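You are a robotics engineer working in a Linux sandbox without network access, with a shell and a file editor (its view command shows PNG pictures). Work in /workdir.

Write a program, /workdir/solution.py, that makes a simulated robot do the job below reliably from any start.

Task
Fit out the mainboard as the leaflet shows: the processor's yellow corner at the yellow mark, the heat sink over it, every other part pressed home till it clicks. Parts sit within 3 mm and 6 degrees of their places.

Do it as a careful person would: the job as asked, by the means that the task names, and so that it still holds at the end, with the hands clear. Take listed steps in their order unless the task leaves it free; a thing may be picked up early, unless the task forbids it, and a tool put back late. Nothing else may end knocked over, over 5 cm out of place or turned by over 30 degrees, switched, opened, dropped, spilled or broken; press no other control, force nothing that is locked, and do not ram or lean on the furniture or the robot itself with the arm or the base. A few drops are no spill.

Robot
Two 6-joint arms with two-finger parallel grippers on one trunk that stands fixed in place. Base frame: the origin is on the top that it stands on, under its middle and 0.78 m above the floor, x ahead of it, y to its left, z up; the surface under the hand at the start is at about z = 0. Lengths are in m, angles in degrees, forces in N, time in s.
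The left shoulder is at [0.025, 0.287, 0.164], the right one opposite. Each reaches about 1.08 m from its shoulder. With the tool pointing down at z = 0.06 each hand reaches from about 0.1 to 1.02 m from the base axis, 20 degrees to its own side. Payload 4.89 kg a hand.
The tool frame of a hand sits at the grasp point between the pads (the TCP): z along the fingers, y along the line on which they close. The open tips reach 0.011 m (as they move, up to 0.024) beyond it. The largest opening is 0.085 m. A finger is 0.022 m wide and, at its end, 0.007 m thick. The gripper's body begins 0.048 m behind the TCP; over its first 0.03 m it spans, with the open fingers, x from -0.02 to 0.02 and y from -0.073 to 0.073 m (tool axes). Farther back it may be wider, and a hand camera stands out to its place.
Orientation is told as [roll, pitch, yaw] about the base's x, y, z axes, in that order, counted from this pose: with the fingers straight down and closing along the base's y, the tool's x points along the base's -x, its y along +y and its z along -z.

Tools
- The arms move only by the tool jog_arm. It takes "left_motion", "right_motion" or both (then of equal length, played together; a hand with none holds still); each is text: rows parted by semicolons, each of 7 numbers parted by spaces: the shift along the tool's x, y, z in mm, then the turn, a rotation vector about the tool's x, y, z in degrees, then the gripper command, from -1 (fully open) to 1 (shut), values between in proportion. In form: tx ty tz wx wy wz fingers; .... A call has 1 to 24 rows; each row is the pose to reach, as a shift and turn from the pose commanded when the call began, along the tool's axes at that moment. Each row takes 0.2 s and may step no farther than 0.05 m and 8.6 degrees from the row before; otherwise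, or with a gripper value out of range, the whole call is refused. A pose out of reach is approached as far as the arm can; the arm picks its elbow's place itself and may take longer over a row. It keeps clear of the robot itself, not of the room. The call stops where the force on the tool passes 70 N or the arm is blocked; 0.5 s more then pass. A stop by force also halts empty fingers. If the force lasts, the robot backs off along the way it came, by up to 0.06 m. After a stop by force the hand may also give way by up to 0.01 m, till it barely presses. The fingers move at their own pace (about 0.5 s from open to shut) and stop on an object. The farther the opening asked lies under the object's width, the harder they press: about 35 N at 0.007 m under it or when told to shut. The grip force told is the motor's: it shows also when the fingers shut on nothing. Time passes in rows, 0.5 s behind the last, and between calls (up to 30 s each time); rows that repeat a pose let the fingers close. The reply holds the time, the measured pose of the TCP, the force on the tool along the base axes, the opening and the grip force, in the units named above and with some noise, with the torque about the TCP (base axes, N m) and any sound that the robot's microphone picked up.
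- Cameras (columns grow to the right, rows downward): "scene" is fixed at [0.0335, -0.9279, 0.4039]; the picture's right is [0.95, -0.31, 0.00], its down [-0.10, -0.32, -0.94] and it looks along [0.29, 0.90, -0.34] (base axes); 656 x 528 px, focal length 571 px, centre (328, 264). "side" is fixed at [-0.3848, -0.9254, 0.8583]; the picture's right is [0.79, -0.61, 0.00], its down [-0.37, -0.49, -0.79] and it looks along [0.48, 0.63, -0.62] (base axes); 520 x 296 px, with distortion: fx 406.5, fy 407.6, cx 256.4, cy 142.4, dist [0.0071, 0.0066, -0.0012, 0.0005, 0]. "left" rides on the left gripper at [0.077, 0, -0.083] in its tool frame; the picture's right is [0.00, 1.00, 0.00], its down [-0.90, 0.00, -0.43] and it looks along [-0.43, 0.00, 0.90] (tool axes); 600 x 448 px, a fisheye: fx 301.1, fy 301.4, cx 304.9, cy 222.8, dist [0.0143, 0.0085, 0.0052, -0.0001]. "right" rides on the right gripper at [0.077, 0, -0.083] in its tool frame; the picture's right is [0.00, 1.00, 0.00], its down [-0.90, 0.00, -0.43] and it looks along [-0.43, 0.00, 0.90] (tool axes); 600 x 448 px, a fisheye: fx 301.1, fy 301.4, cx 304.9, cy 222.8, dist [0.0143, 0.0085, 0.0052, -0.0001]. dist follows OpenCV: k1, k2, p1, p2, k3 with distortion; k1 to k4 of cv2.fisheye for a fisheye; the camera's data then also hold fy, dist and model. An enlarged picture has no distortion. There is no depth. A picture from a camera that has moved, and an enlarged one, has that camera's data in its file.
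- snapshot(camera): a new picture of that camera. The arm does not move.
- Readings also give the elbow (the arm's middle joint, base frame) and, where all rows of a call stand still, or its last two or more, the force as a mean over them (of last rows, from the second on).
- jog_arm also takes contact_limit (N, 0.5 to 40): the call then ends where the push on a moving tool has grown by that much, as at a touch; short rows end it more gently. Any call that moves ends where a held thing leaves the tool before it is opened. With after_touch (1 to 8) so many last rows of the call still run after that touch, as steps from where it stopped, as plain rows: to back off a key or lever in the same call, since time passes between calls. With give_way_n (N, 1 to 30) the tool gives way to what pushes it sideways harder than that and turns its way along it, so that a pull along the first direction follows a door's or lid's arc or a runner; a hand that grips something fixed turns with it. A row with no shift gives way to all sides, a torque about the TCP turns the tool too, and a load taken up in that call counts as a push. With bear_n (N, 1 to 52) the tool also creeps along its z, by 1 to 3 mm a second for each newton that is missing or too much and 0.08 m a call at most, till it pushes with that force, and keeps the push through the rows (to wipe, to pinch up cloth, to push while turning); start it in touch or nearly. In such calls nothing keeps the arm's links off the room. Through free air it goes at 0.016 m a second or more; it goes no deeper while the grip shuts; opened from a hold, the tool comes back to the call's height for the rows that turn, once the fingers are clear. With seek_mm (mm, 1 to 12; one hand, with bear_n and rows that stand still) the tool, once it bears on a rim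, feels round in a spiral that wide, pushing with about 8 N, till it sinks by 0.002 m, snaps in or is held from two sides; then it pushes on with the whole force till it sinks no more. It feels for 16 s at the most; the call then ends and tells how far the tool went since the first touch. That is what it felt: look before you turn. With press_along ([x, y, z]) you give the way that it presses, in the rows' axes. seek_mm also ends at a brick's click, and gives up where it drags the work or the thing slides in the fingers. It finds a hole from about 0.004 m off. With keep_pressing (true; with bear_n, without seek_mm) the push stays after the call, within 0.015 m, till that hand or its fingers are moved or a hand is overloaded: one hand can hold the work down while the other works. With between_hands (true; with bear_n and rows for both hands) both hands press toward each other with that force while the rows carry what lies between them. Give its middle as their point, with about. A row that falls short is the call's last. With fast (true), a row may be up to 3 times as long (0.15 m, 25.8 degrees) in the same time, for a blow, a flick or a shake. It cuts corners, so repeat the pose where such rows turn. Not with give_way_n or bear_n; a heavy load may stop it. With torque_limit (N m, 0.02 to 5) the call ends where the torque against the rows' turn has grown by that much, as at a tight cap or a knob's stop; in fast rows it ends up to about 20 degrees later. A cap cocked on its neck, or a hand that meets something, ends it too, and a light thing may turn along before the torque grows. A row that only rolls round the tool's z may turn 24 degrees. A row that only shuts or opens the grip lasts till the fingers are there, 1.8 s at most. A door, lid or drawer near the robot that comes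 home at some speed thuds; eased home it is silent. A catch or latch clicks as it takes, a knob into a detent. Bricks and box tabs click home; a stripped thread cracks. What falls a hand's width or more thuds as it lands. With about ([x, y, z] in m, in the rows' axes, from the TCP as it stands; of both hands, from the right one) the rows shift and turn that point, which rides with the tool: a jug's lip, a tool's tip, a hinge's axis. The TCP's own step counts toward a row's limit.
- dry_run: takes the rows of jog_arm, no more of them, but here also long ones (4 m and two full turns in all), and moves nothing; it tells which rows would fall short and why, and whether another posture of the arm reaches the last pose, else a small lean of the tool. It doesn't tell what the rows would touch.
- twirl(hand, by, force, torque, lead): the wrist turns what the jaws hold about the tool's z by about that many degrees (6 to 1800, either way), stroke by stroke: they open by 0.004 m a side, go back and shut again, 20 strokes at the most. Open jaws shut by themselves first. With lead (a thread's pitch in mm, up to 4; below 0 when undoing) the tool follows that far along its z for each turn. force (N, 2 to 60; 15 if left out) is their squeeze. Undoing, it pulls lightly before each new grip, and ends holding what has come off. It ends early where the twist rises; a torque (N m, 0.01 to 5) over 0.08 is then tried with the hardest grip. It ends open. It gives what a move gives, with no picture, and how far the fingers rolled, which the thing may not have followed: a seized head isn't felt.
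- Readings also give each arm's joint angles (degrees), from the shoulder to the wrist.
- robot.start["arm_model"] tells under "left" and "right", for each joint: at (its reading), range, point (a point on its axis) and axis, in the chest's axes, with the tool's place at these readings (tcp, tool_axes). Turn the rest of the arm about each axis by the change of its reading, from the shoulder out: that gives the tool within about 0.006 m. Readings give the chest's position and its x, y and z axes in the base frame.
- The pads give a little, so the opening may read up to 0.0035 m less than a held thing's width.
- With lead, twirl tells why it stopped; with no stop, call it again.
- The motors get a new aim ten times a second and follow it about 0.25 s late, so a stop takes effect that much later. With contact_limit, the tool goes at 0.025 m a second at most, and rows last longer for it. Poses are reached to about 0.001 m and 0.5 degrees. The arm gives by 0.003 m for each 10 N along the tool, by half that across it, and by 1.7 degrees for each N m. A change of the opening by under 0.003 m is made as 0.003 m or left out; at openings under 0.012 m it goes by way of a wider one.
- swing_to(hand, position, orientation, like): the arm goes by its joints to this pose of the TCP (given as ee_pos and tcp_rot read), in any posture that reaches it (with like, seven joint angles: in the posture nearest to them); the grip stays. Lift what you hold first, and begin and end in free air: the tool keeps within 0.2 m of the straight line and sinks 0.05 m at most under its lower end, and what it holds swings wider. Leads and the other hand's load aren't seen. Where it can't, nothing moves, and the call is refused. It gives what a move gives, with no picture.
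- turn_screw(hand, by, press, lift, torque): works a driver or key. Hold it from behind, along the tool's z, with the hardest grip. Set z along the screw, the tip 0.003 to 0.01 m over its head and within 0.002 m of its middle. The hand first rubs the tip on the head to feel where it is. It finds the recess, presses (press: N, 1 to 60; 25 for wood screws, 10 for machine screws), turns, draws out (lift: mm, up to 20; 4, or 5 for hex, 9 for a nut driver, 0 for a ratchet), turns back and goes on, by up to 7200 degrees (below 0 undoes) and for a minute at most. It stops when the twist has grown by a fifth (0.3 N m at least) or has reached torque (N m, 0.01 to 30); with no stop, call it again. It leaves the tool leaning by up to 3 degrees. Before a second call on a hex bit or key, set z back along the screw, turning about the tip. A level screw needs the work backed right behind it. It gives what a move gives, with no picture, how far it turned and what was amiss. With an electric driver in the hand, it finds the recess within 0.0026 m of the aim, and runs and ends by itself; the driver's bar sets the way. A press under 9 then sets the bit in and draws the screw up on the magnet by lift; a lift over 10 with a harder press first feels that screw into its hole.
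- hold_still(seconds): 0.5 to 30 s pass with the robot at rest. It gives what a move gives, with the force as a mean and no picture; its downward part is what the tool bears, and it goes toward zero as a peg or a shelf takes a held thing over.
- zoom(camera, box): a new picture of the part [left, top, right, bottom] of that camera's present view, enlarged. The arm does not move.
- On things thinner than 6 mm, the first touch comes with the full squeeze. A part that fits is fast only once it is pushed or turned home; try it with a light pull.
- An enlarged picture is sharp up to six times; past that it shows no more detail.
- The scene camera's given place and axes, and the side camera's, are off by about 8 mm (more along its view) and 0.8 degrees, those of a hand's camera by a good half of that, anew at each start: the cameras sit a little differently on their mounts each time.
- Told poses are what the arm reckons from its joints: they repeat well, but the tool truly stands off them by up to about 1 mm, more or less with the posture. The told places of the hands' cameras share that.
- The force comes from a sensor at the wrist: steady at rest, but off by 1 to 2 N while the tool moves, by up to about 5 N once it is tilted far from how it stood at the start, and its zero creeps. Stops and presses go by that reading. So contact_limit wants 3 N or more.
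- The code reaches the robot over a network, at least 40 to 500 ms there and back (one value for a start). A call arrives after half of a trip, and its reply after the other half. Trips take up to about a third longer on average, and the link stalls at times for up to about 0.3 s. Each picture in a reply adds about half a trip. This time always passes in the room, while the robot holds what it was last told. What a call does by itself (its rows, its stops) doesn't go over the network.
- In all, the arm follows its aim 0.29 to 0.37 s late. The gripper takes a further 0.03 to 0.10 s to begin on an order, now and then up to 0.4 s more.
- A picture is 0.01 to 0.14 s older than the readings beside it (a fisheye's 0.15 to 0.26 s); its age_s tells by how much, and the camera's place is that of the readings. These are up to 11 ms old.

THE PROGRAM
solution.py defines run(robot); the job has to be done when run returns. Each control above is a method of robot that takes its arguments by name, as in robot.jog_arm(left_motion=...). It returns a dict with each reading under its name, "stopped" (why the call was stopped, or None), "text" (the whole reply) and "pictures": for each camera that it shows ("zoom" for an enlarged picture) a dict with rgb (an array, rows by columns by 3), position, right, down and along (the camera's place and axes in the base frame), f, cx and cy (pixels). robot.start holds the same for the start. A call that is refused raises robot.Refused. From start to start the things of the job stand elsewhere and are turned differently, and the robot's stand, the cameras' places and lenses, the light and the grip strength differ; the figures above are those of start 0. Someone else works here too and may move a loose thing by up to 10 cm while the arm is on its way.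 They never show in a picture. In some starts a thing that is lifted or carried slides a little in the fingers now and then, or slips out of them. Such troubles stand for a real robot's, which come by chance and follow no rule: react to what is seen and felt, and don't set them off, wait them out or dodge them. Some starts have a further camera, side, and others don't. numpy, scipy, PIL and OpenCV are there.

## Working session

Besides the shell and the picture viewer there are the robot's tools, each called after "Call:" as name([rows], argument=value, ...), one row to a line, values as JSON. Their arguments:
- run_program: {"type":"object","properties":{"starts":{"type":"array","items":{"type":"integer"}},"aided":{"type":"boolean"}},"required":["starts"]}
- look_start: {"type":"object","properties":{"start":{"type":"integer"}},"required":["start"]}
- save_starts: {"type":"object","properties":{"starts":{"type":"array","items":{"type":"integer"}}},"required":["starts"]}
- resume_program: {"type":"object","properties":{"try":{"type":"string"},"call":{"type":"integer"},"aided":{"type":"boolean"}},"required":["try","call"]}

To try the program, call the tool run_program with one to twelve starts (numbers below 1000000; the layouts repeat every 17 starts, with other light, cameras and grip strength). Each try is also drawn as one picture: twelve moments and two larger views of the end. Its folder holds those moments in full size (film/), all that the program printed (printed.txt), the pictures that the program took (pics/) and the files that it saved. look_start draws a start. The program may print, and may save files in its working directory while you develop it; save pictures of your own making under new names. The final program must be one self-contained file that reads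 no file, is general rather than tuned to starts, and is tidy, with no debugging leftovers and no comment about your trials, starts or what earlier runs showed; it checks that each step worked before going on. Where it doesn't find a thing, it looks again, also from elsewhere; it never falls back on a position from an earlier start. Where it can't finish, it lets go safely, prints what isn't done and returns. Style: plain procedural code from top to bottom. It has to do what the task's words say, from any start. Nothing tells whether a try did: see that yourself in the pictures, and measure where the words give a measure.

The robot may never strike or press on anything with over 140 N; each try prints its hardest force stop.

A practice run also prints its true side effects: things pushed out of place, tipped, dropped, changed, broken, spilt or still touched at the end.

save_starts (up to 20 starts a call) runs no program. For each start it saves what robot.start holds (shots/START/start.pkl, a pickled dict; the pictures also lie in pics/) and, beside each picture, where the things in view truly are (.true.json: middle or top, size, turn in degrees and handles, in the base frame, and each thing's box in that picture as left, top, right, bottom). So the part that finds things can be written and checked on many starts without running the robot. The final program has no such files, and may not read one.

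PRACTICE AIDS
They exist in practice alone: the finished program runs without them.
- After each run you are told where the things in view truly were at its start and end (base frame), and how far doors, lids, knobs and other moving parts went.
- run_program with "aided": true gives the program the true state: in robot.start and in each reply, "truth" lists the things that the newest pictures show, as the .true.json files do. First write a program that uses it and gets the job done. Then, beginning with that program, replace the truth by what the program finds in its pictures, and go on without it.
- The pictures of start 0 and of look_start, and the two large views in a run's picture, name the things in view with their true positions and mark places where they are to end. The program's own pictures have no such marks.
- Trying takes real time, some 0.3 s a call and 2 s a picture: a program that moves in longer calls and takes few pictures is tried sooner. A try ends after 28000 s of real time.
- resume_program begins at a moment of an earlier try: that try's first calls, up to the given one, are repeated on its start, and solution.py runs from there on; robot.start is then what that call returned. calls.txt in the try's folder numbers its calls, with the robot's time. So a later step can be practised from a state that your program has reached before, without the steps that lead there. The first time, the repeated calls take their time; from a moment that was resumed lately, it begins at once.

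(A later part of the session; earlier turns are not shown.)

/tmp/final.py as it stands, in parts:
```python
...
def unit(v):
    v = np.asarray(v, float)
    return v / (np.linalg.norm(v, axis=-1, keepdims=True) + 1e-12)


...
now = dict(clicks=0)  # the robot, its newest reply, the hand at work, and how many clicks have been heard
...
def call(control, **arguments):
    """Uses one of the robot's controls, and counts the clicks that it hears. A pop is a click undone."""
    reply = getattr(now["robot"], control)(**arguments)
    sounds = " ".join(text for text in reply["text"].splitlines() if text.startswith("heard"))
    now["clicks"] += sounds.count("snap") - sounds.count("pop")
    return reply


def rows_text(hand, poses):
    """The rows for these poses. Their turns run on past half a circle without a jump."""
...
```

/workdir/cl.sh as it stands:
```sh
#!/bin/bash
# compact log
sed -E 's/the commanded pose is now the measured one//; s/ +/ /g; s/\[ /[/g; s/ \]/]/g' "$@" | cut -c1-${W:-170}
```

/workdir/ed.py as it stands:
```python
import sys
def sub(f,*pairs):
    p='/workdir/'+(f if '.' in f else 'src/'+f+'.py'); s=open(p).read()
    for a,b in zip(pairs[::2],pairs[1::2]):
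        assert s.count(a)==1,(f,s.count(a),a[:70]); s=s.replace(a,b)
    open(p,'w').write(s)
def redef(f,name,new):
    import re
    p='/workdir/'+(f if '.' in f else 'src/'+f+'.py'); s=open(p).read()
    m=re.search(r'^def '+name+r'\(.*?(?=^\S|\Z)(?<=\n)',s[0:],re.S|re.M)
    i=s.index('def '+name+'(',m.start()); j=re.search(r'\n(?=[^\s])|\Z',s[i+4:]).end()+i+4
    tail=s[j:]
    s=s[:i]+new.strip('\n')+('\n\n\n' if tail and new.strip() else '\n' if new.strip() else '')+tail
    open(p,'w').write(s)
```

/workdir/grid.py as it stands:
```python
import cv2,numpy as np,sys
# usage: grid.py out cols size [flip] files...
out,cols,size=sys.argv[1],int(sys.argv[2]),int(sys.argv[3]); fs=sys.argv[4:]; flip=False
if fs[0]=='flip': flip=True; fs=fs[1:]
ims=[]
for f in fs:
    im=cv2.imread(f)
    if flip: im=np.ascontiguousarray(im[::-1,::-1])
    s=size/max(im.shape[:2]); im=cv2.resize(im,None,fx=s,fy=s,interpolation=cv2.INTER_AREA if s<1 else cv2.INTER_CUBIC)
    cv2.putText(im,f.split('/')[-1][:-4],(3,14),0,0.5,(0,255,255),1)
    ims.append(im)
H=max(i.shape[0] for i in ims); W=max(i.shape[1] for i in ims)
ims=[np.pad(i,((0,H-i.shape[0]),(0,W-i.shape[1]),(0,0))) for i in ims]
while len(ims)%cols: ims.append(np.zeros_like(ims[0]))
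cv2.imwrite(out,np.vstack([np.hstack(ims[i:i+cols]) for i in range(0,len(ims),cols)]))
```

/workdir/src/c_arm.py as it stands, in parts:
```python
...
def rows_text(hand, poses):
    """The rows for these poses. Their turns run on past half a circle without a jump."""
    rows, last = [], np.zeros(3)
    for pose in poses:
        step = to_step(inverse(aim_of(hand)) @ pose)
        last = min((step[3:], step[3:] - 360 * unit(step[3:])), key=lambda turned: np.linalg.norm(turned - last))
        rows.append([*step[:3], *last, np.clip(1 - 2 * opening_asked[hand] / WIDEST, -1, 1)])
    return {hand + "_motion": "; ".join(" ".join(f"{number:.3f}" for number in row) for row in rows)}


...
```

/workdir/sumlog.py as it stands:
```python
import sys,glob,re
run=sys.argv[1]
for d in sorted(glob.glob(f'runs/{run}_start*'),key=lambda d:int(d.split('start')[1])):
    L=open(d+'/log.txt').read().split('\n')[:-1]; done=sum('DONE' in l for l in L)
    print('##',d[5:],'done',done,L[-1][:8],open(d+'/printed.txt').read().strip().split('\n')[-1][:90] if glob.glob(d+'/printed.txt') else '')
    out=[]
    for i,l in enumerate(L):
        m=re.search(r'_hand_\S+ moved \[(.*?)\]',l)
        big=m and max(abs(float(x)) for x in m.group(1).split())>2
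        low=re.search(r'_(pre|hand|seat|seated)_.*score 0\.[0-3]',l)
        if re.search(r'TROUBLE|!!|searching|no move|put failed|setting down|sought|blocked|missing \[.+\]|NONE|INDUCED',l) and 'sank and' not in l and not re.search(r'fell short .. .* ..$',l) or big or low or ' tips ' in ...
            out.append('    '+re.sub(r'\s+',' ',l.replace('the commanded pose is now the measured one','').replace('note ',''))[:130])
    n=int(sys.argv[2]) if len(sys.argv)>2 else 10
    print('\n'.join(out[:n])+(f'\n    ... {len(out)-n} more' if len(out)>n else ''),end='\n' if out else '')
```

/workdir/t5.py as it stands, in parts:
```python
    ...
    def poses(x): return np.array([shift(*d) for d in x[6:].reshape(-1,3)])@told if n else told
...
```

```bash
cd /workdir && sed -n 1,58p src/a_geom.py; grep -n "Refused" src/*.py; grep -n "call(" src/*.py; python3 sumlog.py 042 | cut -c1-220 | head -70
```

```text
"""Fits out the mainboard as its leaflet shows.

Lengths are in mm, angles in degrees, poses are 4 x 4 matrices in the base frame.
"""
from functools import cache
from itertools import product, takewhile

import cv2
import numpy as np
from scipy.optimize import least_squares
from scipy.spatial import ConvexHull, cKDTree
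from scipy.spatial.transform import Rotation

# ---------------------------------------------------------------- poses

EX, EY, EZ = np.eye(3)


def unit(v):
    v = np.asarray(v, float)
    return v / (np.linalg.norm(v, axis=-1, keepdims=True) + 1e-12)


def shift(x=0.0, y=0.0, z=0.0):
    pose = np.eye(4)
    pose[:3, 3] = x, y, z
    return pose


def turn(axis, degrees):
    pose = np.eye(4)
    pose[:3, :3] = Rotation.from_rotvec(unit(axis) * degrees, degrees=True).as_matrix()
    return pose


def frame(origin, x_axis, z_axis):
    """The pose with this z axis, and its x axis as near to the given one as can be."""
    z = unit(z_axis)
    x = unit(x_axis - z * (z @ x_axis))
    pose = shift(*origin)
    pose[:3, :3] = np.column_stack([x, np.cross(z, x), z])
    return pose


def inverse(pose):
    back = np.eye(4)
    back[:3, :3] = pose[:3, :3].T
    back[:3, 3] = -pose[:3, :3].T @ pose[:3, 3]
    return back


def apply(pose, points):
    return np.asarray(points, float) @ pose[:3, :3].T + pose[:3, 3]


def from_step(step):
    """The pose for a shift (mm) and a rotation vector (degrees)."""
    pose = shift(*step[:3])
src/c_arm.py:198:    except now["robot"].Refused:
src/j_job.py:352:    except robot.Refused as refusal:
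src/c_arm.py:175:def call(control, **arguments):
src/c_arm.py:197:        return "fall short" not in call("dry_run", **rows_text(hand, some))["text"]
src/c_arm.py:215:        now["reply"] = call("jog_arm", **rows_text(hand, poses[:len(steps)]), **options)
src/f_look.py:17:    picture = call("zoom", camera=hand, box=np.r_[middle - half, middle + half].tolist())["pictures"]["zoom"]
src/i_handle.py:37:    return np.array(call("hold_still", seconds=0.5)[hand + "_wrist_force"])
## 042_start120 done 18 [2015] n All parts are fitted.
    [387] blocked [ 442.2 -334.9 56.1] F [1.9 2.1 0.7] w 56.2 touch 
    [389] TROUBLE regulator heat sink 2 something in the way
    [406] blocked [ 442.2 -334.9 56.5] F [1.5 1.5 0.5] w 56.2 touch 
    [407] TROUBLE regulator heat sink 2 something in the way
    [426] blocked [ 434.8 -327.4 51.2] F [3.3 0.9 1.7] w 56.2 touch 
    [428] TROUBLE regulator heat sink 2 something in the way
    [467] blocked [ 444.3 -336.6 54.9] F [-0.2 -1.1 0.6] w 56.6 touch 
    [468] TROUBLE regulator heat sink 2 something in the way
    [501] blocked [ 435.2 -329.2 51. ] F [1.6 0.5 1.3] w 56.2 touch 
    [503] TROUBLE regulator heat sink 2 something in the way
    ... 14 more
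## 042_start121 done 18 [1628] n All parts are fitted.
    [416] 053_hand_chipset moved [-0.2 -0. -3.9 -0. 5.1 -0.2] score 0.76 TRUE- [ 0.8 0.2 -0.8] tilt 5 before TRUE- [ 0.6 0.2 -4.7] til
    [448] TROUBLE coin cell not where it was
    [502] searching beeper 0
    [505] searching beeper 1
    [515] searching beeper 2
    [577] searching beeper 3
    [920] !! jog right stopped in row 8 (right hand): the held thing left the tool; [] [ 437. -115. 140.] []
    [920] put failed stopped in row 8 (right hand): the held thing left the tool; 
    [920] TROUBLE round heat sink stopped in row 8 (right hand): the held thing left the tool; 
    [920] searching round heat sink 0
    ... 3 more
## 042_start122 done 18 [1504] n All parts are fitted.
    [358] searching regulator heat sink 1 0
    [386] 048_pre_regulator1 moved [ 0.1 -0. 0. 0. -0. -0. ] score 0.26 TRUE- [ 5.2 4.7 -12.5] tilt 0
    [386] TROUBLE regulator heat sink 1 not where it was
    [1360] 174_seat_board moved [-0.7 -0.1 0.1 -0. 0. -0.1] score 0.27
    [1406] tips [260.1 22. 89.8] F [ 0. -1. -0.5] w 25.2 
    [1444] 181_seat_holder moved [ 0.6 0.1 0.1 -0. 0. 0. ] score 0.39
    [1492] tips [300.2 -3.6 94. ] F [-0.8 1.2 -0.1] w 25.2 
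## 042_start123 done 18 [1428] n All parts are fitted.
    [213] 027_hand_processor moved [ 0. 0.5 -2.1 1.2 -0.1 0.1] score 0.78 TRUE- [-0.5 -0.5 1.2] tilt 0 before TRUE- [-0.5 0. -0.9] til
    [1148] 144_seat_tray moved [ 0.1 -0.1 -0. -0. -0. 0. ] score 0.39
    [1324] tips [259.9 71.7 91.4] F [-0.9 0.2 0.1] w 25.2 
    [1391] 170_hand_bluecard moved [-1.1 1.1 -2.4 1.7 0.1 -0.9] score 0.58
    [1418] tips [300.4 46.8 95. ] F [-0.7 -0.1 0. ] w 25.2 
## 042_start124 done 18 [1445] n All parts are fitted.
    [490] TROUBLE coin cell not where it was
    [928] searching push pin 2 0
    [1317] 178_seat_board moved [ 0.3 -0. -0. 0. 0. 0. ] score 0.38
    [1354] tips [260.1 -27.6 89.1] F [-0.5 0.8 -0.1] w 25.3 
    [1407] 186_hand_bluecard moved [-3. 0.6 -2.4 1.1 -1.1 -1.2] score 0.53
    [1433] tips [300.4 -52.8 94.6] F [-0.5 0. -0.3] w 25.3 
## 042_start125 done 18 [1765] n All parts are fitted.
    [212] !! jog left stopped in row 4 (left hand): the held thing left the tool; [] [ 275. -214. 70.] []
    [212] put failed stopped in row 4 (left hand): the held thing left the tool; 
    [212] TROUBLE processor stopped in row 4 (left hand): the held thing left the tool; 
    [212] searching processor 0
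    [246] no move processor
    [274] 035_hand_regulator1 moved [-0.2 -0. -3.5 0. -0.3 -0.1] score 0.68 TRUE- [-0.3 -0.2 0.2] tilt 91 before TRUE- [-0.4 -0.2 -3.3
    [510] 066_hand_chipset moved [ 0.3 0.4 -1.3 5.2 -5.1 -0.2] score 0.57 TRUE- [-0.4 -0.4 -0.7] tilt 5 before TRUE- [-0.1 -0.1 -2. ] 
    [576] TROUBLE coin cell not where it was
    [1010] 136_pre_pin2 moved [-0. 0.2 -0. 0. 0. 0. ] score 0.07 TRUE- [-42.6 -85.8 0. ] tilt 90
    [1010] TROUBLE push pin 2 not where it was
    ... 16 more
## 042_start126 done 18 [1700] n All parts are fitted.
    [576] 063_seat_tray moved [-0.1 0.3 0.1 -0. -0. -0. ] score 0.35
    [1246] TROUBLE push pin 4 no way there
    [1482] 170_seat_board moved [-0.2 -0. 0. 0. 0. -0. ] score 0.23
    [1527] tips [259.8 71.5 90.3] F [2.6 0.5 0.6] w 25.2 
    [1564] TROUBLE blue card missed
    [1661] 184_hand_bluecard moved [-1.9 1.1 -2.5 1.6 1. -0.6] score 0.51
    [1686] tips [299.2 46.4 93.7] F [ 2.2 -0.2 0.7] w 25.2 
## 042_start127 done 18 [1572] n All parts are fitted.
    [220] 026_seat_tray moved [-0.5 0.2 0. -0. 0. -0. ] score 0.35
    [273] 033_hand_regulator1 moved [ 0.8 -0. -0.3 0. -2.1 0.1] score 0.62 TRUE- [0.6 0.1 0.4] tilt 1 before TRUE- [1.4 0. 0.1] tilt 1
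    [445] 052_hand_regulator2 moved [ 0. 0. -3.6 -0.3 -0. -0. ] score 0.74 TRUE- [-0.1 0. 1. ] tilt 1 before TRUE- [-0.1 0.1 -2.6] til
    [776] 092_hand_stick2 moved [-0.5 0. -3.4 -0. 0.6 -0. ] score 0.60 TRUE- [ 0.3 -0. -0.6] tilt 0 before TRUE- [-0.2 0. -4. ] tilt 0
```

```bash
cd /workdir && python3 - <<'E'
from ed import *
sub('c_arm','''        last = min((step[3:], step[3:] - 360 * unit(step[3:])), key=lambda turned: np.linalg.norm(turned - last))
''','''        last = step[3:] - 360 * unit(step[3:]) * (np.linalg.norm(step[3:] - last) > 180)
''','''        now["reply"] = call("jog_arm", **rows_text(hand, poses[:len(steps)]), **options)
''','''        try:
            now["reply"] = call("jog_arm", **rows_text(hand, poses[:len(steps)]), **options)
        except now["robot"].Refused as refusal:
            return str(refusal)
''')
E
W=190 ./cl.sh runs/042_start120/log.txt | awk -F'[][]' '$2>330 && $2<900' | grep -vE "down|shut|lifted|touch \[|open|press|note slid|offset|CLICK|light"
```

```text
[333] 038_seated_regulator1 moved [-0.1 -0. 0.7 -0.1 1.7 0.2] score 0.81 TRUE- [-0.1 -0.1 0.5] tilt 0
[333] note DONE regulator heat sink
[341] 039_close_regulator2 2 [1.12, 1.11, 1.11] at [360.4 -355.6 15.2] up [-0.7 0.71 -0.02] x [0.01 -0.02 -1.] TRUE- [0.6 -0.4 -0.2] tilt 90
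[341] == PLAN regulator heat sink 2 right (1, -105, 1) cost 2.07 to None [468. -363. 7. -101. 42. 101.] cpu 75
[347] 040_pre_regulator2 moved [-0. 0.1 -0. 0. -0. 0.1] score 0.82 TRUE- [0.6 -0.5 -0.2] tilt 90
[359] 042_hand_regulator2 moved [0. -0. -0.1 -0.1 -0.1 -0.] score 0.75 TRUE- [-0.1 0.1 -0.2] tilt 89 before TRUE- [-0. 0.1 -0.3] tilt 89
[376] 043_close_regulator2 2 [1.1, 1.1, 1.1] at [461.5 -355.5 9.] up [-0.69 0.72 0.06] x [0. 0.08 -1.] TRUE- [-0.5 0.5 -0.] tilt 85
[376] == PLAN regulator heat sink 2 right (1, -60, 1) cost 2.00 to None [160. -130. 0. -0. -0. -90.] cpu 83
[383] 044_pre_regulator2 moved [0.1 -0.1 0.1 0. -0.1 0.] score 0.48 TRUE- [-0.6 0.6 1.9] tilt 85
[387] blocked [442.2 -334.9 56.1] F [1.9 2.1 0.7] w 56.2 touch 
[389] note TROUBLE regulator heat sink 2 something in the way
[396] 045_close_regulator2 2 [1.12, 1.12, 1.12] at [461.5 -355.7 8.9] up [-0.69 0.72 0.07] x [-0.01 0.09 -1.] TRUE- [-0.5 0.7 0.1] tilt 85
[396] == PLAN regulator heat sink 2 right (1, -60, 1) cost 2.00 to None [160. -130. 0. -0. -0. -90.] cpu 86
[402] 046_pre_regulator2 moved [0.1 -0. 0.1 0. -0.1 0.] score 0.49 TRUE- [-0.6 0.7 1.9] tilt 85
[406] blocked [442.2 -334.9 56.5] F [1.5 1.5 0.5] w 56.2 touch 
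[407] note TROUBLE regulator heat sink 2 something in the way
[414] 047_close_regulator2 2 [1.12, 1.12, 1.12] at [461.6 -355.9 8.6] up [-0.68 0.72 0.08] x [-0.01 0.1 -1.] TRUE- [-0.6 -0.1 0.4] tilt 85
[414] == PLAN regulator heat sink 2 right (1, -45, 0) cost 2.14 to None [460. -355. -0. 0. 0. 90.] cpu 89
[422] 048_pre_regulator2 moved [0. -0.3 0. 0. -0. -0.2] score 0.63 TRUE- [-0.6 0.3 2.] tilt 85
[426] blocked [434.8 -327.4 51.2] F [3.3 0.9 1.7] w 56.2 touch 
[428] note TROUBLE regulator heat sink 2 something in the way
[435] 049_close_regulator2 2 [1.12, 1.12, 1.12] at [461.7 -356. 8.9] up [-0.68 0.73 0.08] x [-0.01 0.1 -0.99] TRUE- [0.3 0. 0.1] tilt 85
[435] == PLAN regulator heat sink 2 left (1, -60, 1) cost 2.00 to None [160. -130. -0. 0. 0. 135.] cpu 92
[463] 050_pre_regulator2 moved [0. -0.1 0.1 0. -0. 0.] score 0.46 TRUE- [0.2 0.2 1.9] tilt 85
[467] blocked [444.3 -336.6 54.9] F [-0.2 -1.1 0.6] w 56.6 touch 
[468] note TROUBLE regulator heat sink 2 something in the way
[489] 051_close_regulator2 2 [1.08, 1.08, 1.08] at [461.7 -357.6 8.8] up [-0.68 0.73 0.07] x [-0.01 0.09 -1.] TRUE- [0.3 0.6 0.2] tilt 85
[489] == PLAN regulator heat sink 2 right (1, -45, 0) cost 2.14 to None [460. -355. -0. 0. 0. 90.] cpu 98
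[497] 052_pre_regulator2 moved [0. -0.4 0.1 0. -0. -0.2] score 0.62 TRUE- [0.2 1. 1.9] tilt 85
[501] blocked [435.2 -329.2 51.] F [1.6 0.5 1.3] w 56.2 touch 
[503] note TROUBLE regulator heat sink 2 something in the way
[510] 053_close_regulator2 2 [1.1, 1.1, 1.1] at [461.8 -357.7 8.5] up [-0.68 0.73 0.11] x [-0.03 0.11 -0.99] TRUE- [0.2 -0.3 0.5] tilt 85
[510] == PLAN regulator heat sink 2 left (1, -60, 1) cost 2.00 to None [160. -130. -0. 0. 0. 135.] cpu 101
[531] 054_pre_regulator2 moved [0.2 -0. 0.1 0. -0. 0.] score 0.47 TRUE- [-0. -0.3 1.9] tilt 85
[535] blocked [442. -336.7 55.8] F [-0.1 -1.2 0.9] w 56.6 touch 
[537] note TROUBLE regulator heat sink 2 something in the way
[558] 055_close_regulator2 2 [1.1, 1.1, 1.1] at [462.4 -359.7 9.] up [-0.67 0.74 0.07] x [-0.01 0.09 -1.] TRUE- [-0.4 0.7 -0.] tilt 85
[558] == PLAN regulator heat sink 2 right (1, -90, 1) cost 1.39 to None [593. -288. 7. -101. 42. 101.] cpu 106
[564] 056_pre_regulator2 moved [0.3 -0.3 0.1 0. -0.1 -0.2] score 0.55 TRUE- [-0.7 1. 1.9] tilt 85
[569] blocked [462.7 -359.8 48.7] F [-0.3 1.4 -0.3] w 56.2 touch 
[571] note TROUBLE regulator heat sink 2 something in the way
[577] 057_close_regulator2 2 [1.15, 1.15, 1.15] at [463.4 -360.3 9.1] up [-0.64 0.77 0.07] x [-0.01 0.09 -1.] TRUE- [-0.4 0.3 -0.1] tilt 85
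[577] == PLAN regulator heat sink 2 right (1, -90, 0) cost 1.39 to None [593. -288. 7. -101. 42. 101.] cpu 109
[584] 058_pre_regulator2 moved [-0.4 0.2 0.1 0. -0.1 -0.1] score 0.57 TRUE- [0. 0. 1.9] tilt 85
[595] 060_hand_regulator2 moved [-0. 0.1 0.2 0.2 0.1 -0.] score 0.59 TRUE- [0.6 -0.2 2.1] tilt 85 before TRUE- [0.6 -0.2 2.3] tilt 85
[613] 061_close_regulator2 2 [1.19, 1.19, 1.1] at [585.1 -280.2 7.] up [-0.72 0.69 0.] x [-0. 0. -1.] TRUE- [-0.1 0.2 -0.] tilt 90
[613] == PLAN regulator heat sink 2 right (1, -45, 1) cost 2.14 to None [485. -355. 0. 0. 0. 180.] cpu 116
[620] 062_pre_regulator2 moved [-0.1 -0.3 0.1 -0. -0. -0.3] score 0.82 TRUE- [-0.1 0.5 -0.1] tilt 90
[634] 064_hand_regulator2 moved [0.1 -0. -0.1 -0. 0.1 0.1] score 0.82 TRUE- [-0.7 -0.1 0.1] tilt 0 before TRUE- [-0.5 -0.1 0.] tilt 0
[640] note put failed something in the way
[641] 065_hand_regulator2 moved [0. 0. 0. -0. 0.1 0.] score 0.83 TRUE- [0.3 0.5 0.1] tilt 0 before TRUE- [0.3 0.5 0.1] tilt 0
[646] note put failed something in the way
[648] 066_hand_regulator2 moved [-0. -0. -0. 0. 0. 0.1] score 0.85 TRUE- [0.2 0.3 0.] tilt 1 before TRUE- [0.2 0.3 -0.] tilt 1
[656] 067_hand_regulator2 moved [0. -0. 0. 0.1 -0.1 -0.] score 0.86 TRUE- [-0.3 0.3 -0.1] tilt 0 before TRUE- [-0.3 0.3 -0.1] tilt 0
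[665] note TROUBLE regulator heat sink 2 something in the way
[673] 068_close_regulator2 2 [1.25, 1.25, 1.14] at [459.8 -430.1 12.] up [-0. -0. 1.] x [-0.71 -0.71 -0.] TRUE- [0.2 0.1 -0.] tilt 0
[673] == PLAN regulator heat sink 2 right (0, 0, 1) cost 0.92 to board [65. -26. 14. 0. 0. 0.] cpu 129
[680] 069_pre_regulator2 moved [0.2 0. -0.1 0. 0. 0.] score 0.91 TRUE- [0. 0. 0.1] tilt 0
[693] 071_seat_board moved [-0. 0.2 0. -0. -0. -0.] score 0.66
[693] 072_hand_regulator2 moved [0. 0.2 0. 0.3 -0. 0.1] score 0.75 TRUE- [0. -0.4 0.1] tilt 0 before TRUE- [0.1 -0.2 0.1] tilt 0
[707] note mending right [1.5 0.89 12.1 0.1 -0.1 0.]
[714] 073_seated_regulator2 moved [-0. -0.5 1.8 -0.4 0. 0.1] score 0.84 TRUE- [-0.4 0.2 -0.5] tilt 0
[714] note DONE regulator heat sink
[724] 074_close_chipset 2 [1.27, 1.27, 1.18] at [148.7 -237.3 9.] up [0. 0. 1.] x [0.36 -0.93 0.] TRUE- [0.3 0.3 0.] tilt 0
[724] == PLAN chipset heat sink left (1, 0, 1) cost 1.09 to board [-115. -80. 14. 0. 0. 180.] cpu 134
[743] 075_pre_chipset moved [-0.1 -0.2 -0. -0. -0. 0.] score 0.90 TRUE- [0.4 0.6 0.] tilt 0
[755] 077_seat_board moved [-0.1 -0.1 0. 0. -0. -0.] score 0.71
[755] 078_hand_chipset moved [0.1 -0. -0.1 -0. -0.3 -0.] score 0.86 TRUE- [-0.4 -0. 0.2] tilt 0 before TRUE- [-0.4 -0. 0.1] tilt 0
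[771] note mending left [0.88 1.5 11.08 -0.6 0.3 -0.]
[778] 079_seated_chipset moved [-0.7 0.3 2.7 0.6 0.3 -0.1] score 0.85 TRUE- [0. -0.1 -0.6] tilt 0
[778] note DONE chipset heat sink
[796] 080_close_coincell 2 [2.02, 2.02, 2.01] at [280. -280.2 16.4] up [0. -0. 1.] x [0.98 -0.19 -0.] TRUE- [-0. 0.2 0.6] tilt 0
[796] == PLAN coin cell right (1, -30, 1) cost 4.06 to board [-129. -26. 17. 0. 0. 180.] cpu 142
[802] 081_pre_coincell moved [0. 0. 0.1 -0. 0. 0.] score 0.96 TRUE- [-0.1 0.1 0.5] tilt 0
[810] note load 1.0
[816] 083_seat_board moved [-0.1 0.4 0. 0. 0. 0.1] score 0.57
[816] 084_hand_coincell moved [-0.2 -0.1 0.1 -0.1 -0. -0.] score 0.78 TRUE- [-0.4 -0.6 0.5] tilt 4 before TRUE- [-0.6 -0.6 0.6] tilt 4
[831] 085_seated_coincell moved [0.1 0.4 0. 0.4 0.2 0.1] score 0.85 TRUE- [0.3 -0.6 0.2] tilt 0
[835] tips [266.3 -25.6 45.4] F [0.8 0.8 1.6] w 0.0 touch 
[841] note mending right [0.95 1.09 12.29 -0.3 0.2 0.1]
[848] 086_seated_coincell moved [-0.3 -0.4 -1.6 -0.1 0.7 -0.1] score 0.84 TRUE- [-0.4 -0.2 0.8] tilt 0
[848] note DONE coin cell
[856] 087_close_beeper 2 [1.19, 1.19, 1.17] at [214.2 -201. 7.] up [1. -0.07 0.] x [0. -0. -1.] TRUE- [-0.2 0. 0.] tilt 90
[856] == PLAN beeper right (1, -30, 0) cost 2.90 to tray [100. -144. 15. -0. -0. -135.] cpu 146
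[864] 088_pre_beeper moved [-0.1 -0.1 0. 0. 0. -0.] score 0.80 TRUE- [-0.1 0.1 -0.] tilt 90
[878] 090_seat_tray moved [-0.1 0. -0. 0. 0. 0.] score 0.45
[878] 091_hand_beeper moved [0.1 0.1 -0.2 0.3 -0.3 0.] score 0.61 TRUE- [0.2 0.8 -0.3] tilt 0 before TRUE- [0.3 0.9 -0.5] tilt 0
[893] 092_close_beeper 2 [0.87, 0.86, 0.86] at [380.2 -365.3 18.] up [0. -0. 1.] x [-0.71 -0.7 0.] TRUE- [-0.2 0.3 -1.] tilt 0
[893] == PLAN beeper right (1, 0, 1) cost 2.33 to board [-91. -46. 19. -0. -0. -150.] cpu 150
[898] 093_pre_beeper moved [0.1 0.1 -0. -0. 0. -0.] score 0.85 TRUE- [-0.3 0.2 -1.] tilt 0
```

```bash
cd /workdir && ls runs/042_start120 | sed -n 55,110p | tr '\n' ' '; python3 grid.py v/t.png 3 500 runs/042_start120/042_hand*a.jpg runs/042_start120/043_close*.jpg runs/042_start120/044_pre*a.jpg runs/042_start120/064_hand*a.jpg runs/042_start120/066_hand*a.jpg; W=190 ./cl.sh runs/042_start120/log.txt | head -30
```

```text
036_seat_boarda.pkl 037_hand_regulator1a.jpg 037_hand_regulator1a.pkl 038_seated_regulator1a.jpg 038_seated_regulator1a.pkl 038_seated_regulator1b.jpg 038_seated_regulator1b.pkl 039_close_regulator2a.jpg 039_close_regulator2a.pkl 039_close_regulator2b.jpg 039_close_regulator2b.pkl 040_pre_regulator2a.jpg 040_pre_regulator2a.pkl 041_ref.pkl 042_hand_regulator2a.jpg 042_hand_regulator2a.pkl 043_close_regulator2a.jpg 043_close_regulator2a.pkl 043_close_regulator2b.jpg 043_close_regulator2b.pkl 044_pre_regulator2a.jpg 044_pre_regulator2a.pkl 045_close_regulator2a.jpg 045_close_regulator2a.pkl 045_close_regulator2b.jpg 045_close_regulator2b.pkl 046_pre_regulator2a.jpg 046_pre_regulator2a.pkl 047_close_regulator2a.jpg 047_close_regulator2a.pkl 047_close_regulator2b.jpg 047_close_regulator2b.pkl 048_pre_regulator2a.jpg 048_pre_regulator2a.pkl 049_close_regulator2a.jpg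 049_close_regulator2a.pkl 049_close_regulator2b.jpg 049_close_regulator2b.pkl 050_pre_regulator2a.jpg 050_pre_regulator2a.pkl 051_close_regulator2a.jpg 051_close_regulator2a.pkl 051_close_regulator2b.jpg 051_close_regulator2b.pkl 052_pre_regulator2a.jpg 052_pre_regulator2a.pkl 053_close_regulator2a.jpg 053_close_regulator2a.pkl 053_close_regulator2b.jpg 053_close_regulator2b.pkl 054_pre_regulator2a.jpg 054_pre_regulator2a.pkl 055_close_regulator2a.jpg 055_close_regulator2a.pkl 055_close_regulator2b.jpg 055_close_regulator2b.pkl [74] note green 0.28360057
[117] mount [-2.18 -0.51 6.59 -0.08 0.4 -0.18] 1549 0.03 0.4
[117] fingers [0.34 -0. -0.36] 0.84
[177] mount [1.19 -0.44 3.42 -0.14 -0.27 -0.09] 1831 0.04 0.3
[177] fingers [0.1 -0.1 -0.24] 0.86
[177] note missing []
[214] 023_close_processor 2 [1.66, 1.66, 1.66] at [280.3 -221.9 17.1] up [0. -0. 1.] x [1. 0. -0.] TRUE- [-0.3 -0.1 -0.1] tilt 0
[214] == PLAN processor right (0, 0, 1) cost 1.81 to board [0. 0. 17. 0. 0. 0.] cpu 58
[220] 024_pre_processor moved [-0.2 0.2 -0. 0. 0. -0.1] score 0.79 TRUE- [-0.1 -0.3 -0.] tilt 0
[224] down [279.5 -221.9 37.9] F [-0.3 0.6 0.4] w 51.9 
[225] shut [279.6 -221.9 38.3] F [-0.5 1. 2.3] w 36.7 
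[228] lifted [280.2 -221.9 62.9] F [-0.4 0.8 -0.3] w 36.7 
[228] note load 0.7
[232] 026_seat_board moved [0. 0.1 0. -0. -0. 0.1] score 0.61
[232] note slid [0. 0. -0. -0. 0. 0.] 0.84 1570
[232] 027_hand_processor moved [-0. -0.1 -0.3 -0.3 0. -0.] score 0.78 TRUE- [-0.4 -0.2 -0.1] tilt 0 before TRUE- [-0.4 -0.3 -0.3] tilt 0
[239] touch [395.2 0.1 40.4] F [-1.3 1. 0.8] w 36.7 touch [0.1 -0. -0.4 0.1 0.1 -0.2]
[240] open [395.2 0.1 40.3] F [-0.5 0.8 -0.1] w 46.8 
[248] 028_seated_processor moved [0.2 -0.4 0.7 0.2 0.4 0.3] score 0.82 TRUE- [-0.4 0.1 -0.6] tilt 0
[248] note offset [0.31 -0.43 0.29 0.37 0.4 0.17]
[248] note DONE processor
[255] 029_close_regulator1 2 [1.14, 1.14, 1.09] at [378.3 -187.6 14.2] up [-0.5 -0.81 0.31] x [0.02 -0.36 -0.93] TRUE- [-0.3 0.6 -0.2] tilt 71
[255] == PLAN regulator heat sink 1 right (1, -60, 1) cost 2.00 to None [160. -130. 0. -0. -0. -90.] cpu 63
[262] 030_pre_regulator1 moved [0.1 0.2 0.1 -0. 0. -0.2] score 0.82 TRUE- [-0.3 0.4 -0.3] tilt 71
[267] down [371.7 -189.5 38.3] F [-0.5 0.9 0.3] w 56.2 
[268] shut [371.6 -189.5 38.6] F [0. 0.6 1.1] w 42.1 
[271] lifted [371.8 -189.7 63.5] F [-0.7 0.7 -0.1] w 42.1 
[275] note slid [-0. -0. -0. -0. 0.1 -0.] 0.73 3214
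[275] 032_hand_regulator1 moved [0. -0.1 -0. -0.3 0. -0.] score 0.72 TRUE- [-0.3 0.1 -0.3] tilt 1 before TRUE- [-0.3 0. -0.3] tilt 1
[281] touch [160.1 -108.2 25.2] F [1.5 2.6 0.6] w 42.1 touch [0.2 0.2 0.5 0. 0.1 -0.]
```

View /workdir/v/t.png

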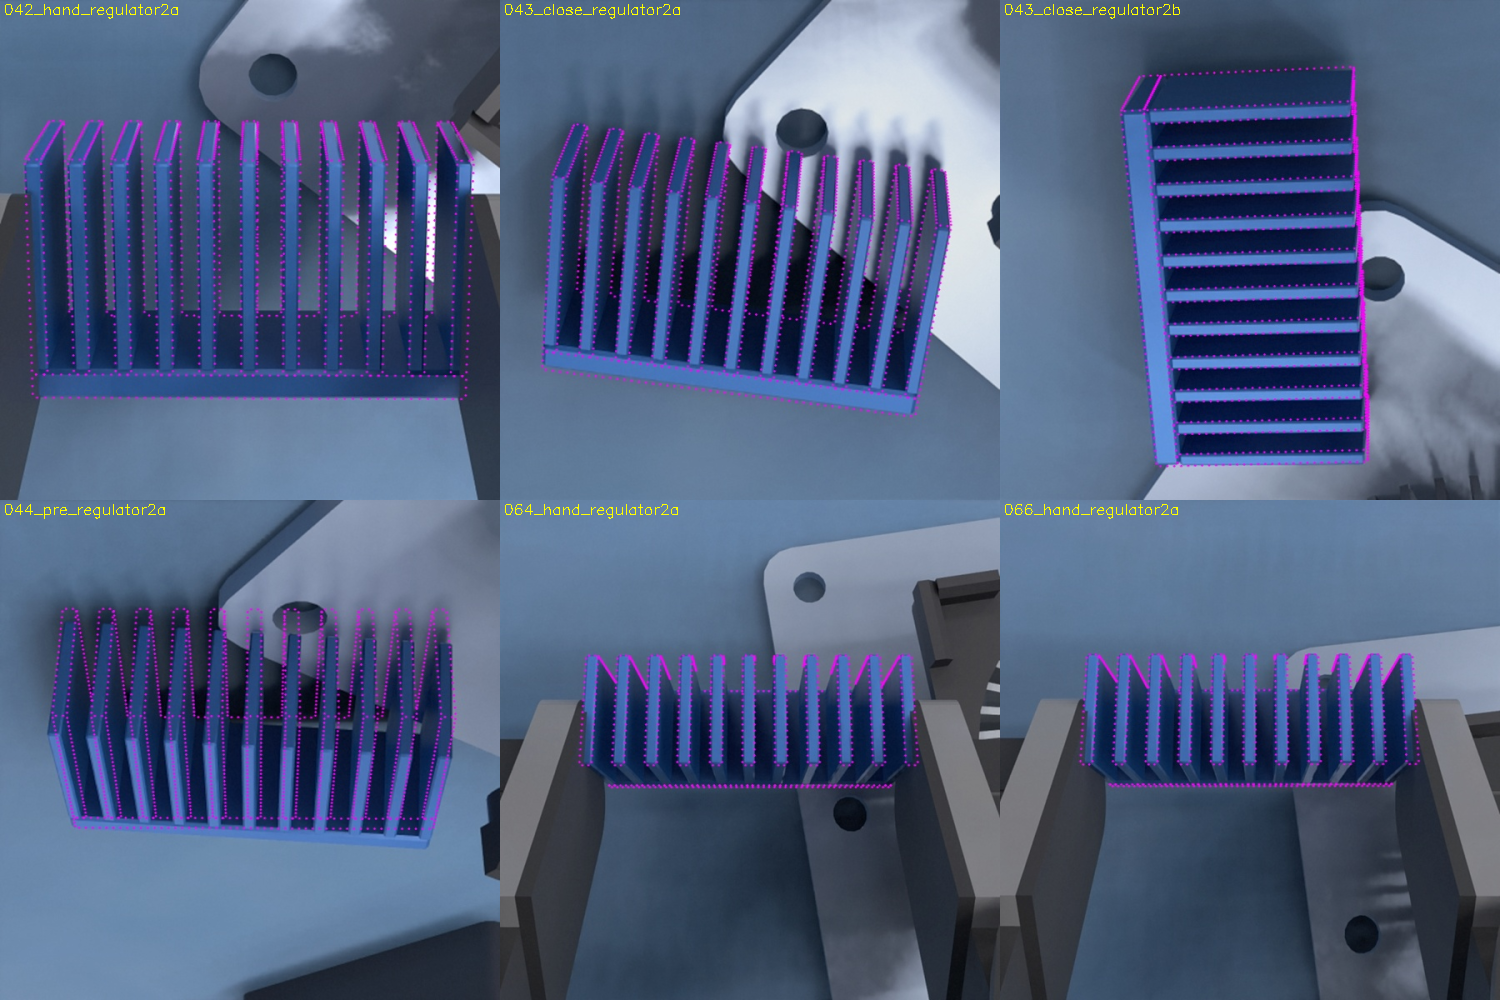

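```bash
cd /workdir && F='down|shut|lifted|touch \[|open|press|note slid|offset|CLICK|light|mending|load|_seat_|_seated_'; W=170 ./cl.sh runs/042_start121/log.txt | awk -F'[][]' '$2>440 && $2<680' | grep -vE "$F"; echo; W=170 ./cl.sh runs/042_start125/log.txt | awk -F'[][]' '($2>205 && $2<330)||($2>990&&$2<1400)' | grep -vE "$F|_hand_|_pre_"; grep -n "def find" -A48 src/h_find.py
```

```text
[441] 055_close_coincell 2 [1.66, 1.66, 1.66] at [279.8 -280.5 16.4] up [-0. -0. 1.] x [0.99 0.13 0.] TRUE- [0.2 0.5 0.6] tilt 0
[441] == PLAN coin cell right (1, -30, 1) cost 4.06 to board [-129. -26. 17. -0. -0. -90.] cpu 126
[448] 056_pre_coincell moved [-0. 0.5 0.1 -0. 0. 0.] score 0.96 TRUE- [0.3 -0. 0.5] tilt 0
[448] note TROUBLE coin cell not where it was
[454] 057_close_coincell 2 [0.78, 0.78, 0.77] at [279.5 -279.7 16.4] up [-0. -0. 1.] x [1. -0.1 0.] TRUE- [0.5 -0.3 0.6] tilt 0
[454] == PLAN coin cell right (1, -30, 0) cost 4.06 to board [-129. -26. 17. -0. -0. -90.] cpu 129
[459] 058_pre_coincell moved [-0.1 -0.1 0. -0. -0. -0.] score 0.89 TRUE- [0.6 -0.2 0.6] tilt 0
[470] 061_hand_coincell moved [-0.1 -0.1 0.2 -0. 0.1 0.] score 0.74 TRUE- [0.8 -0.3 0.] tilt 2 before TRUE- [0.7 -0.4 0.3] tilt 2
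[486] tips [266. -26.1 45.4] F [-0.5 -0.6 1.5] w 0.0 touch 
[497] note DONE coin cell
[502] find beeper [0.0, 0.0, 0.0]
[502] 064_close_beeper 1 [0.0, 0.0, 0.0] at [778. -199.8 9.5] up [0.03 0.41 -0.91] x [1. -0.08 -0.01] TRUE- [-250. 72.8 -2.5] tilt 90
[502] note searching beeper 0
[505] find beeper [0.0, 0.0, 0.0]
[505] note searching beeper 1
[515] 066_close_beeper 3 [0.56, 0.55, 0.54] at [917.4 -354.5 7.] up [-0.05 1. 0.] x [0. 0. -1.] TRUE- [-389.4 227.5 0.] tilt 90
[515] 067_close_beeper 0 [0.56, 0.55, 0.54] at [917.4 -354.5 7.] up [-0.05 1. 0.] x [0. 0. -1.] TRUE- [-389.4 227.5 0.] tilt 90
[515] find beeper [0.41, 0.39, 0.38]
[515] 068_close_beeper 3 [0.41, 0.39, 0.38] at [970.4 -120.2 7.] up [-0.57 0.82 -0.] x [0. -0. -1.] TRUE- [-442.4 -6.8 0.] tilt 90
[515] 069_close_beeper 0 [0.41, 0.39, 0.38] at [970.4 -120.2 7.] up [-0.57 0.82 -0.] x [0. -0. -1.] TRUE- [-442.4 -6.8 0.] tilt 90
[515] find beeper [0.39, 0.38, 0.38]
[515] 070_close_beeper 3 [0.39, 0.38, 0.38] at [918.2 -71.7 7.] up [0.04 -1. -0.] x [0. 0. -1.] TRUE- [-390.2 -55.3 -0.] tilt 90
[515] 071_close_beeper 0 [0.39, 0.38, 0.38] at [918.2 -71.7 7.] up [0.04 -1. -0.] x [0. 0. -1.] TRUE- [-390.2 -55.3 -0.] tilt 90
[515] note searching beeper 2
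[577] find beeper [0.18, 0.17, 0.17]
[577] note searching beeper 3
[642] 094_close_beeper 22 [0.74, 0.73, 0.72] at [527.1 -126.9 7.] up [-0.98 -0.22 -0.] x [0. 0. -1.] TRUE- [0.9 -0.1 0.] tilt 90
[654] 095_close_beeper 2 [1.06, 1.06, 0.98] at [527.7 -127.7 7.] up [-0.97 -0.24 -0.] x [0. 0. -1.] TRUE- [0.3 0.7 0.] tilt 90
[654] == PLAN beeper left (1, -45, 1) cost 2.63 to tray [100. -144. 15. -0. -0. -90.] cpu 154
[660] 096_pre_beeper moved [-0.6 0.7 -0.4 0. -0.1 -0.2] score 0.83 TRUE- [0.8 0. 0.4] tilt 90
[677] 099_hand_beeper moved [0. 0.5 0.1 -0.2 0. 0.] score 0.45 TRUE- [-0.4 0.8 -1.1] tilt 0 before TRUE- [-0.4 1.3 -1.] tilt 0

[212] !! jog left stopped in row 4 (left hand): the held thing left the tool; [] [275. -214. 70.] []
[212] lost [275.3 -214. 70.] F [0.8 0.1 -0.4] w 26.1 stopped in row 4 (left hand): the held thing left the tool; 
[212] TEXT: left joints allow a turn about the tool's z of: [140.0, -200.0] | stopped in row 4 (left hand): the held thing left the tool; 
[212] note put failed stopped in row 4 (left hand): the held thing left the tool; 
[212] note TROUBLE processor stopped in row 4 (left hand): the held thing left the tool; 
[212] note searching processor 0
[234] 030_close_processor 4 [1.01, 1.01, 1.0] at [253.2 -262.6 11.2] up [0.04 0.33 0.94] x [0.97 0.2 -0.11] TRUE- [0.8 -0.4 1.8] tilt 20
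[246] 031_close_processor 2 [1.19, 1.19, 1.19] at [253.9 -263.2 12.3] up [0.01 0.34 0.94] x [0.98 0.2 -0.08] TRUE- [0.1 0.2 0.7] tilt 20
[246] note no move processor
[256] 032_close_regulator1 2 [1.05, 1.04, 1.02] at [292.9 -272.9 15.6] up [-1. -0.03 -0.02] x [0.02 0.01 -1.] TRUE- [-0.9 -0.1 -0.6] tilt 90
[256] == PLAN regulator heat sink 1 right (1, -105, 1) cost 1.60 to None [572. -355. 7. -127. 0. 127.] cpu 95
[289] 036_close_regulator1 2 [1.17, 1.06, 1.06] at [560.5 -354.6 7.] up [-1. -0. -0.] x [0. 0. -1.] TRUE- [-0.5 -0.4 0.] tilt 90
[296] 037_close_processor 2 [1.22, 1.22, 1.22] at [253.6 -263. 12.4] up [-0.02 0.35 0.94] x [0.98 0.21 -0.06] TRUE- [0.4 0. 0.6] tilt 20
[296] == PLAN processor right (0, 0, 0) cost 2.03 to board [0. 0. 17. 0. 0. 0.] cpu 104
[328] note DONE processor
[997] note DONE push pin
[1006] 135_close_pin2 2 [0.96, 0.96, 0.95] at [482.7 -520.3 7.] up [0.48 -0.88 -0.] x [0. 0. -1.] TRUE- [0.3 0.3 0.] tilt 90
[1006] == PLAN push pin 2 right (1, -90, 0) cost 1.86 to None [505. -400. 7. 35. 85. -35.] cpu 188
[1010] note TROUBLE push pin 2 not where it was
[1017] find push pin 2 [0.0, 0.0, 0.0]
[1017] 137_close_pin2 2 [0.0, 0.0, 0.0] at [482.7 -520.3 7.] up [0.48 -0.88 0.] x [0. -0. -1.] TRUE- [-42.7 -85.7 0.] tilt 90
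[1017] note searching push pin 2 0
[1027] 142_close_pin2 4 [0.73, 0.73, 0.73] at [440.1 -605.6 7.] up [0.43 -0.9 0.] x [-0. -0. -1.] TRUE- [-0.1 -0.4 -0.] tilt 90
[1040] 143_close_pin2 2 [1.05, 1.05, 0.98] at [440.2 -606.4 7.] up [0.4 -0.92 -0.] x [-0. 0. -1.] TRUE- [-0.2 0.4 0.] tilt 90
[1040] == PLAN push pin 2 right (1, -120, 0) cost 2.30 to None [505. -325. 7. 35. 85. -35.] cpu 195
[1075] 147_close_pin2 2 [1.0, 0.99, 0.94] at [510.2 -330.9 7.] up [0.71 -0.71 -0.] x [-0. 0. -1.] TRUE- [-0.2 -0.1 -0.] tilt 90
[1075] == PLAN push pin 2 right (1, -60, 1) cost 2.50 to tray [100. -104. 17. -0. -0. -165.] cpu 199
[1108] 152_close_pin2 2 [1.3, 1.3, 1.3] at [346.9 -389.2 24.7] up [0. -0. 1.] x [0.97 0.25 0.] TRUE- [0.1 0.2 0.3] tilt 0
[1108] == PLAN push pin 2 right (1, 0, 1) cost 1.88 to round heat sink [-40. -40. 3. -0. -0. -120.] cpu 201
[1140] note DONE push pin
[1146] 158_close_pin3 2 [0.96, 0.96, 0.96] at [388.4 -218.9 7.] up [0.84 -0.54 -0.] x [0. 0. -1.] TRUE- [-0.4 -0.1 0.] tilt 90
[1146] == PLAN push pin 3 right (1, -60, 1) cost 2.50 to tray [100. -104. 17. -0. -0. -165.] cpu 206
[1177] 163_close_pin3 2 [1.28, 1.28, 1.27] at [347.2 -388.9 24.6] up [0. -0. 1.] x [0.96 0.27 0.] TRUE- [-0.2 -0.1 0.4] tilt 0
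[1177] == PLAN push pin 3 right (1, 0, 0) cost 2.16 to round heat sink [40. -40. 3. 0. 0. 135.] cpu 209
[1209] note DONE push pin
[1217] 169_close_pin4 2 [1.03, 1.02, 1.0] at [174.7 -292.9 6.] up [0.52 -0.85 -0.03] x [-0.01 0.03 -1.] TRUE- [0.3 0.9 1.] tilt 90
[1217] == PLAN push pin 4 left (1, -90, 0) cost 1.86 to None [155. -225. 7. 35. 85. -35.] cpu 215
[1232] disagrees left [351. 656. 415.] -> [179. -301. 28.] 25 hort: row 24 (row 24: the arm would meet the robot's body; short by 0.017 m and 0.0 degrees; no clear postur
[1232] note TROUBLE push pin 4 no way there
[1245] 170_close_pin4 2 [1.07, 1.07, 1.07] at [174.6 -292.3 7.] up [0.51 -0.86 -0.] x [-0. 0. -1.] TRUE- [0.4 0.3 0.] tilt 90
[1245] == PLAN push pin 4 left (1, -75, 0) cost 2.21 to None [155. -225. 7. 35. 85. -35.] cpu 220
[1260] disagrees left [351. 656. 415.] -> [181. -303. 29.] 26 hort: row 24 (row 24: the arm would meet the robot's body; short by 0.021 m and 0.0 degrees; no clear postur
[1260] note TROUBLE push pin 4 no way there
[1274] 171_close_pin4 2 [1.02, 1.02, 1.02] at [174.2 -292. 7.4] up [0.51 -0.86 -0.02] x [-0.22 -0.11 -0.97] TRUE- [0.8 0. -0.4] tilt 90
[1274] == PLAN push pin 4 left (1, -105, 0) cost 2.21 to None [455. -225. 7. 35. 85. -35.] cpu 225
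[1287] disagrees left [351. 656. 415.] -> [178. -298. 29.] 25 hort: row 24 (row 24: the arm would meet the robot's body; short by 0.011 m and 0.0 degrees; no clear postur
[1287] note TROUBLE push pin 4 no way there
[1300] 172_close_pin4 2 [1.04, 1.04, 1.04] at [174.6 -292.2 7.] up [0.51 -0.86 -0.] x [-0. 0. -1.] TRUE- [0.4 0.2 0.] tilt 90
[1300] == PLAN push pin 4 left (1, -105, 1) cost 2.21 to None [155. -225. 7. 35. 85. -35.] cpu 230
[1314] disagrees left [351. 656. 415.] -> [178. -298. 29.] 48 hort: row 24 (row 24: the arm would meet the robot's body; short by 0.01 m and 1.0 degrees; no clear posture
[1314] note TROUBLE push pin 4 no way there
[1328] 173_close_pin4 2 [1.09, 1.09, 1.09] at [174.5 -292.3 7.] up [0.51 -0.86 -0.] x [-0. 0. -1.] TRUE- [0.5 0.3 0.] tilt 90
[1328] == PLAN push pin 4 left (1, -60, 0) cost 2.50 to None [155. -225. 7. 35. 85. -35.] cpu 235
[1342] disagrees left [351. 656. 415.] -> [183. -306. 29.] 26 hort: row 24 (row 24: the arm would meet the robot's body; short by 0.025 m and 0.0 degrees; no clear postur
[1342] note TROUBLE push pin 4 no way there
[1356] 174_close_pin4 2 [1.02, 1.01, 1.01] at [174.6 -292.1 7.] up [0.51 -0.86 -0.] x [-0. 0. -1.] TRUE- [0.4 0.1 0.] tilt 90
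[1356] note no move push pin 4
[1367] 175_close_pin4 2 [1.02, 1.02, 1.01] at [174.6 -292.4 7.] up [0.52 -0.86 -0.] x [-0. 0. -1.] TRUE- [0.4 0.4 0.] tilt 90
[1367] == PLAN push pin 4 left (1, -90, 1) cost 1.86 to None [155. -225. 7. 35. 85. -35.] cpu 246
[1380] disagrees left [351. 656. 415.] -> [179. -300. 28.] 48 hort: row 24 (row 24: the arm would meet the robot's body; short by 0.017 m and 1.0 degrees; no clear postur
[1380] note TROUBLE push pin 4 no way there
[1393] 176_close_pin4 2 [1.08, 1.08, 1.08] at [174.6 -292.4 7.] up [0.51 -0.86 -0.] x [0. 0. -1.] TRUE- [0.4 0.4 0.] tilt 90
[1393] == PLAN push pin 4 right (1, -135, 1) cost 3.84 to None [443. -380. 7. -127. 0. 127.] cpu 251
307:def find(name, views, low, high, least=0.45):
308-    """Looks for a thing in this part of the bench, and notes where it is. Tells whether it was found.
309-
310-    What has fallen may lie on top of other things, and aslant.
311-    """
312-    kind_name, before, fallen = NAMES[name], things.get(name), name in dropped
313-    things[name], loose = dict(kind=kind_name, pose=shift(z=-1000)), kind_name in HANDLING
314-    views = [with_covers(view, name) for view in views]
315-    outlines = [outline_view(view, name) for view in views]
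316-    tried = [(0.0, UPRIGHT)]
317-    for pose in usual_poses(kind_name):
318-        for start in [pose] + round_about(pose) * bool(before):
319-            score, fit = try_pose(name, start, views, outlines)
320-            tried.append((score if fallen else 1.3 * score, fit))
321-    sure = not fallen and max(score for score, _ in tried) > 0.9
322-    for rough in (True, False) if before else ():
323-        tried.append(try_pose(name, before["pose"], views, outlines, not loose, rough))
324-    for floor in [] if sure else [0, 14, 30, 50] if fallen else [0]:
325-        for number, poses in enumerate(likely_poses(kind_name, outlines, low, high, floor)):
326-            if number + floor == 0 or max(score for score, _ in tried) < 0.7:
327-                tried += [try_pose(name, raised(name, pose), views, outlines, level)
328-                          for pose in poses for level in {not floor, not loose}]
329-    for _, pose in sorted(tried, key=lambda entry: -entry[0])[:3] if fallen else []:
330-        tried += [try_pose(name, start, views, outlines, False) for start in tipped(kind_name, pose)]
331-        tried.append(try_pose(name, levelled(kind_name, pose), views, outlines, True, False))
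332-    for start in flipped(kind_name, max(tried, key=lambda entry: entry[0])[1]) if fallen else []:
333-        fits = [try_pose(name, start, views, outlines, False, rough) for rough in (True, False)]
334-        tried += [(0.95 * score, fit) for score, fit in fits]
335-    if loose and before and not sure:
336-        starts = in_sight_lines(kind_name, max(tried, key=lambda entry: entry[0])[1], views)
337-        tried += [try_pose(name, start, views, outlines, False, False) for start in starts]
338-    score, things[name]["pose"] = max(tried, key=lambda entry: entry[0])
339-    DEBUG("find", name, tried)
340-    if score < least:
341-        del things[name]
342-        things.update({name: before} if before else {})
343-    return score >= least
344-
345-
346-def mark_changes(view, first):
347-    """Lets what looks in this picture as it did in an earlier one from the same place count as bare mat."""
348-    pixels = level_grid((0, 0), view["rgb"].shape[1::-1], 0, 1)[..., :2]
349-    before = sample(first["rgb"], project(first, on_level(view, pixels, 12)))
350-    change = hue_space(cv2.GaussianBlur(view["rgb"], (0, 0), 1.2)) - hue_space(cv2.GaussianBlur(before, (0, 0), 1.2))
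351-    changed = np.linalg.norm(change - np.median(change, axis=(0, 1)), axis=2) > 0.12
352-    changed = cv2.morphologyEx(changed.astype(np.uint8), cv2.MORPH_OPEN, np.ones((3, 3)))
353-    changed = cv2.morphologyEx(changed, cv2.MORPH_CLOSE, np.ones((7, 7)))
354-    for name in handled - dropped:
355-        changed |= silhouette(view, things[name]["pose"], KINDS[NAMES[name]]["shape"]["corners"])
```

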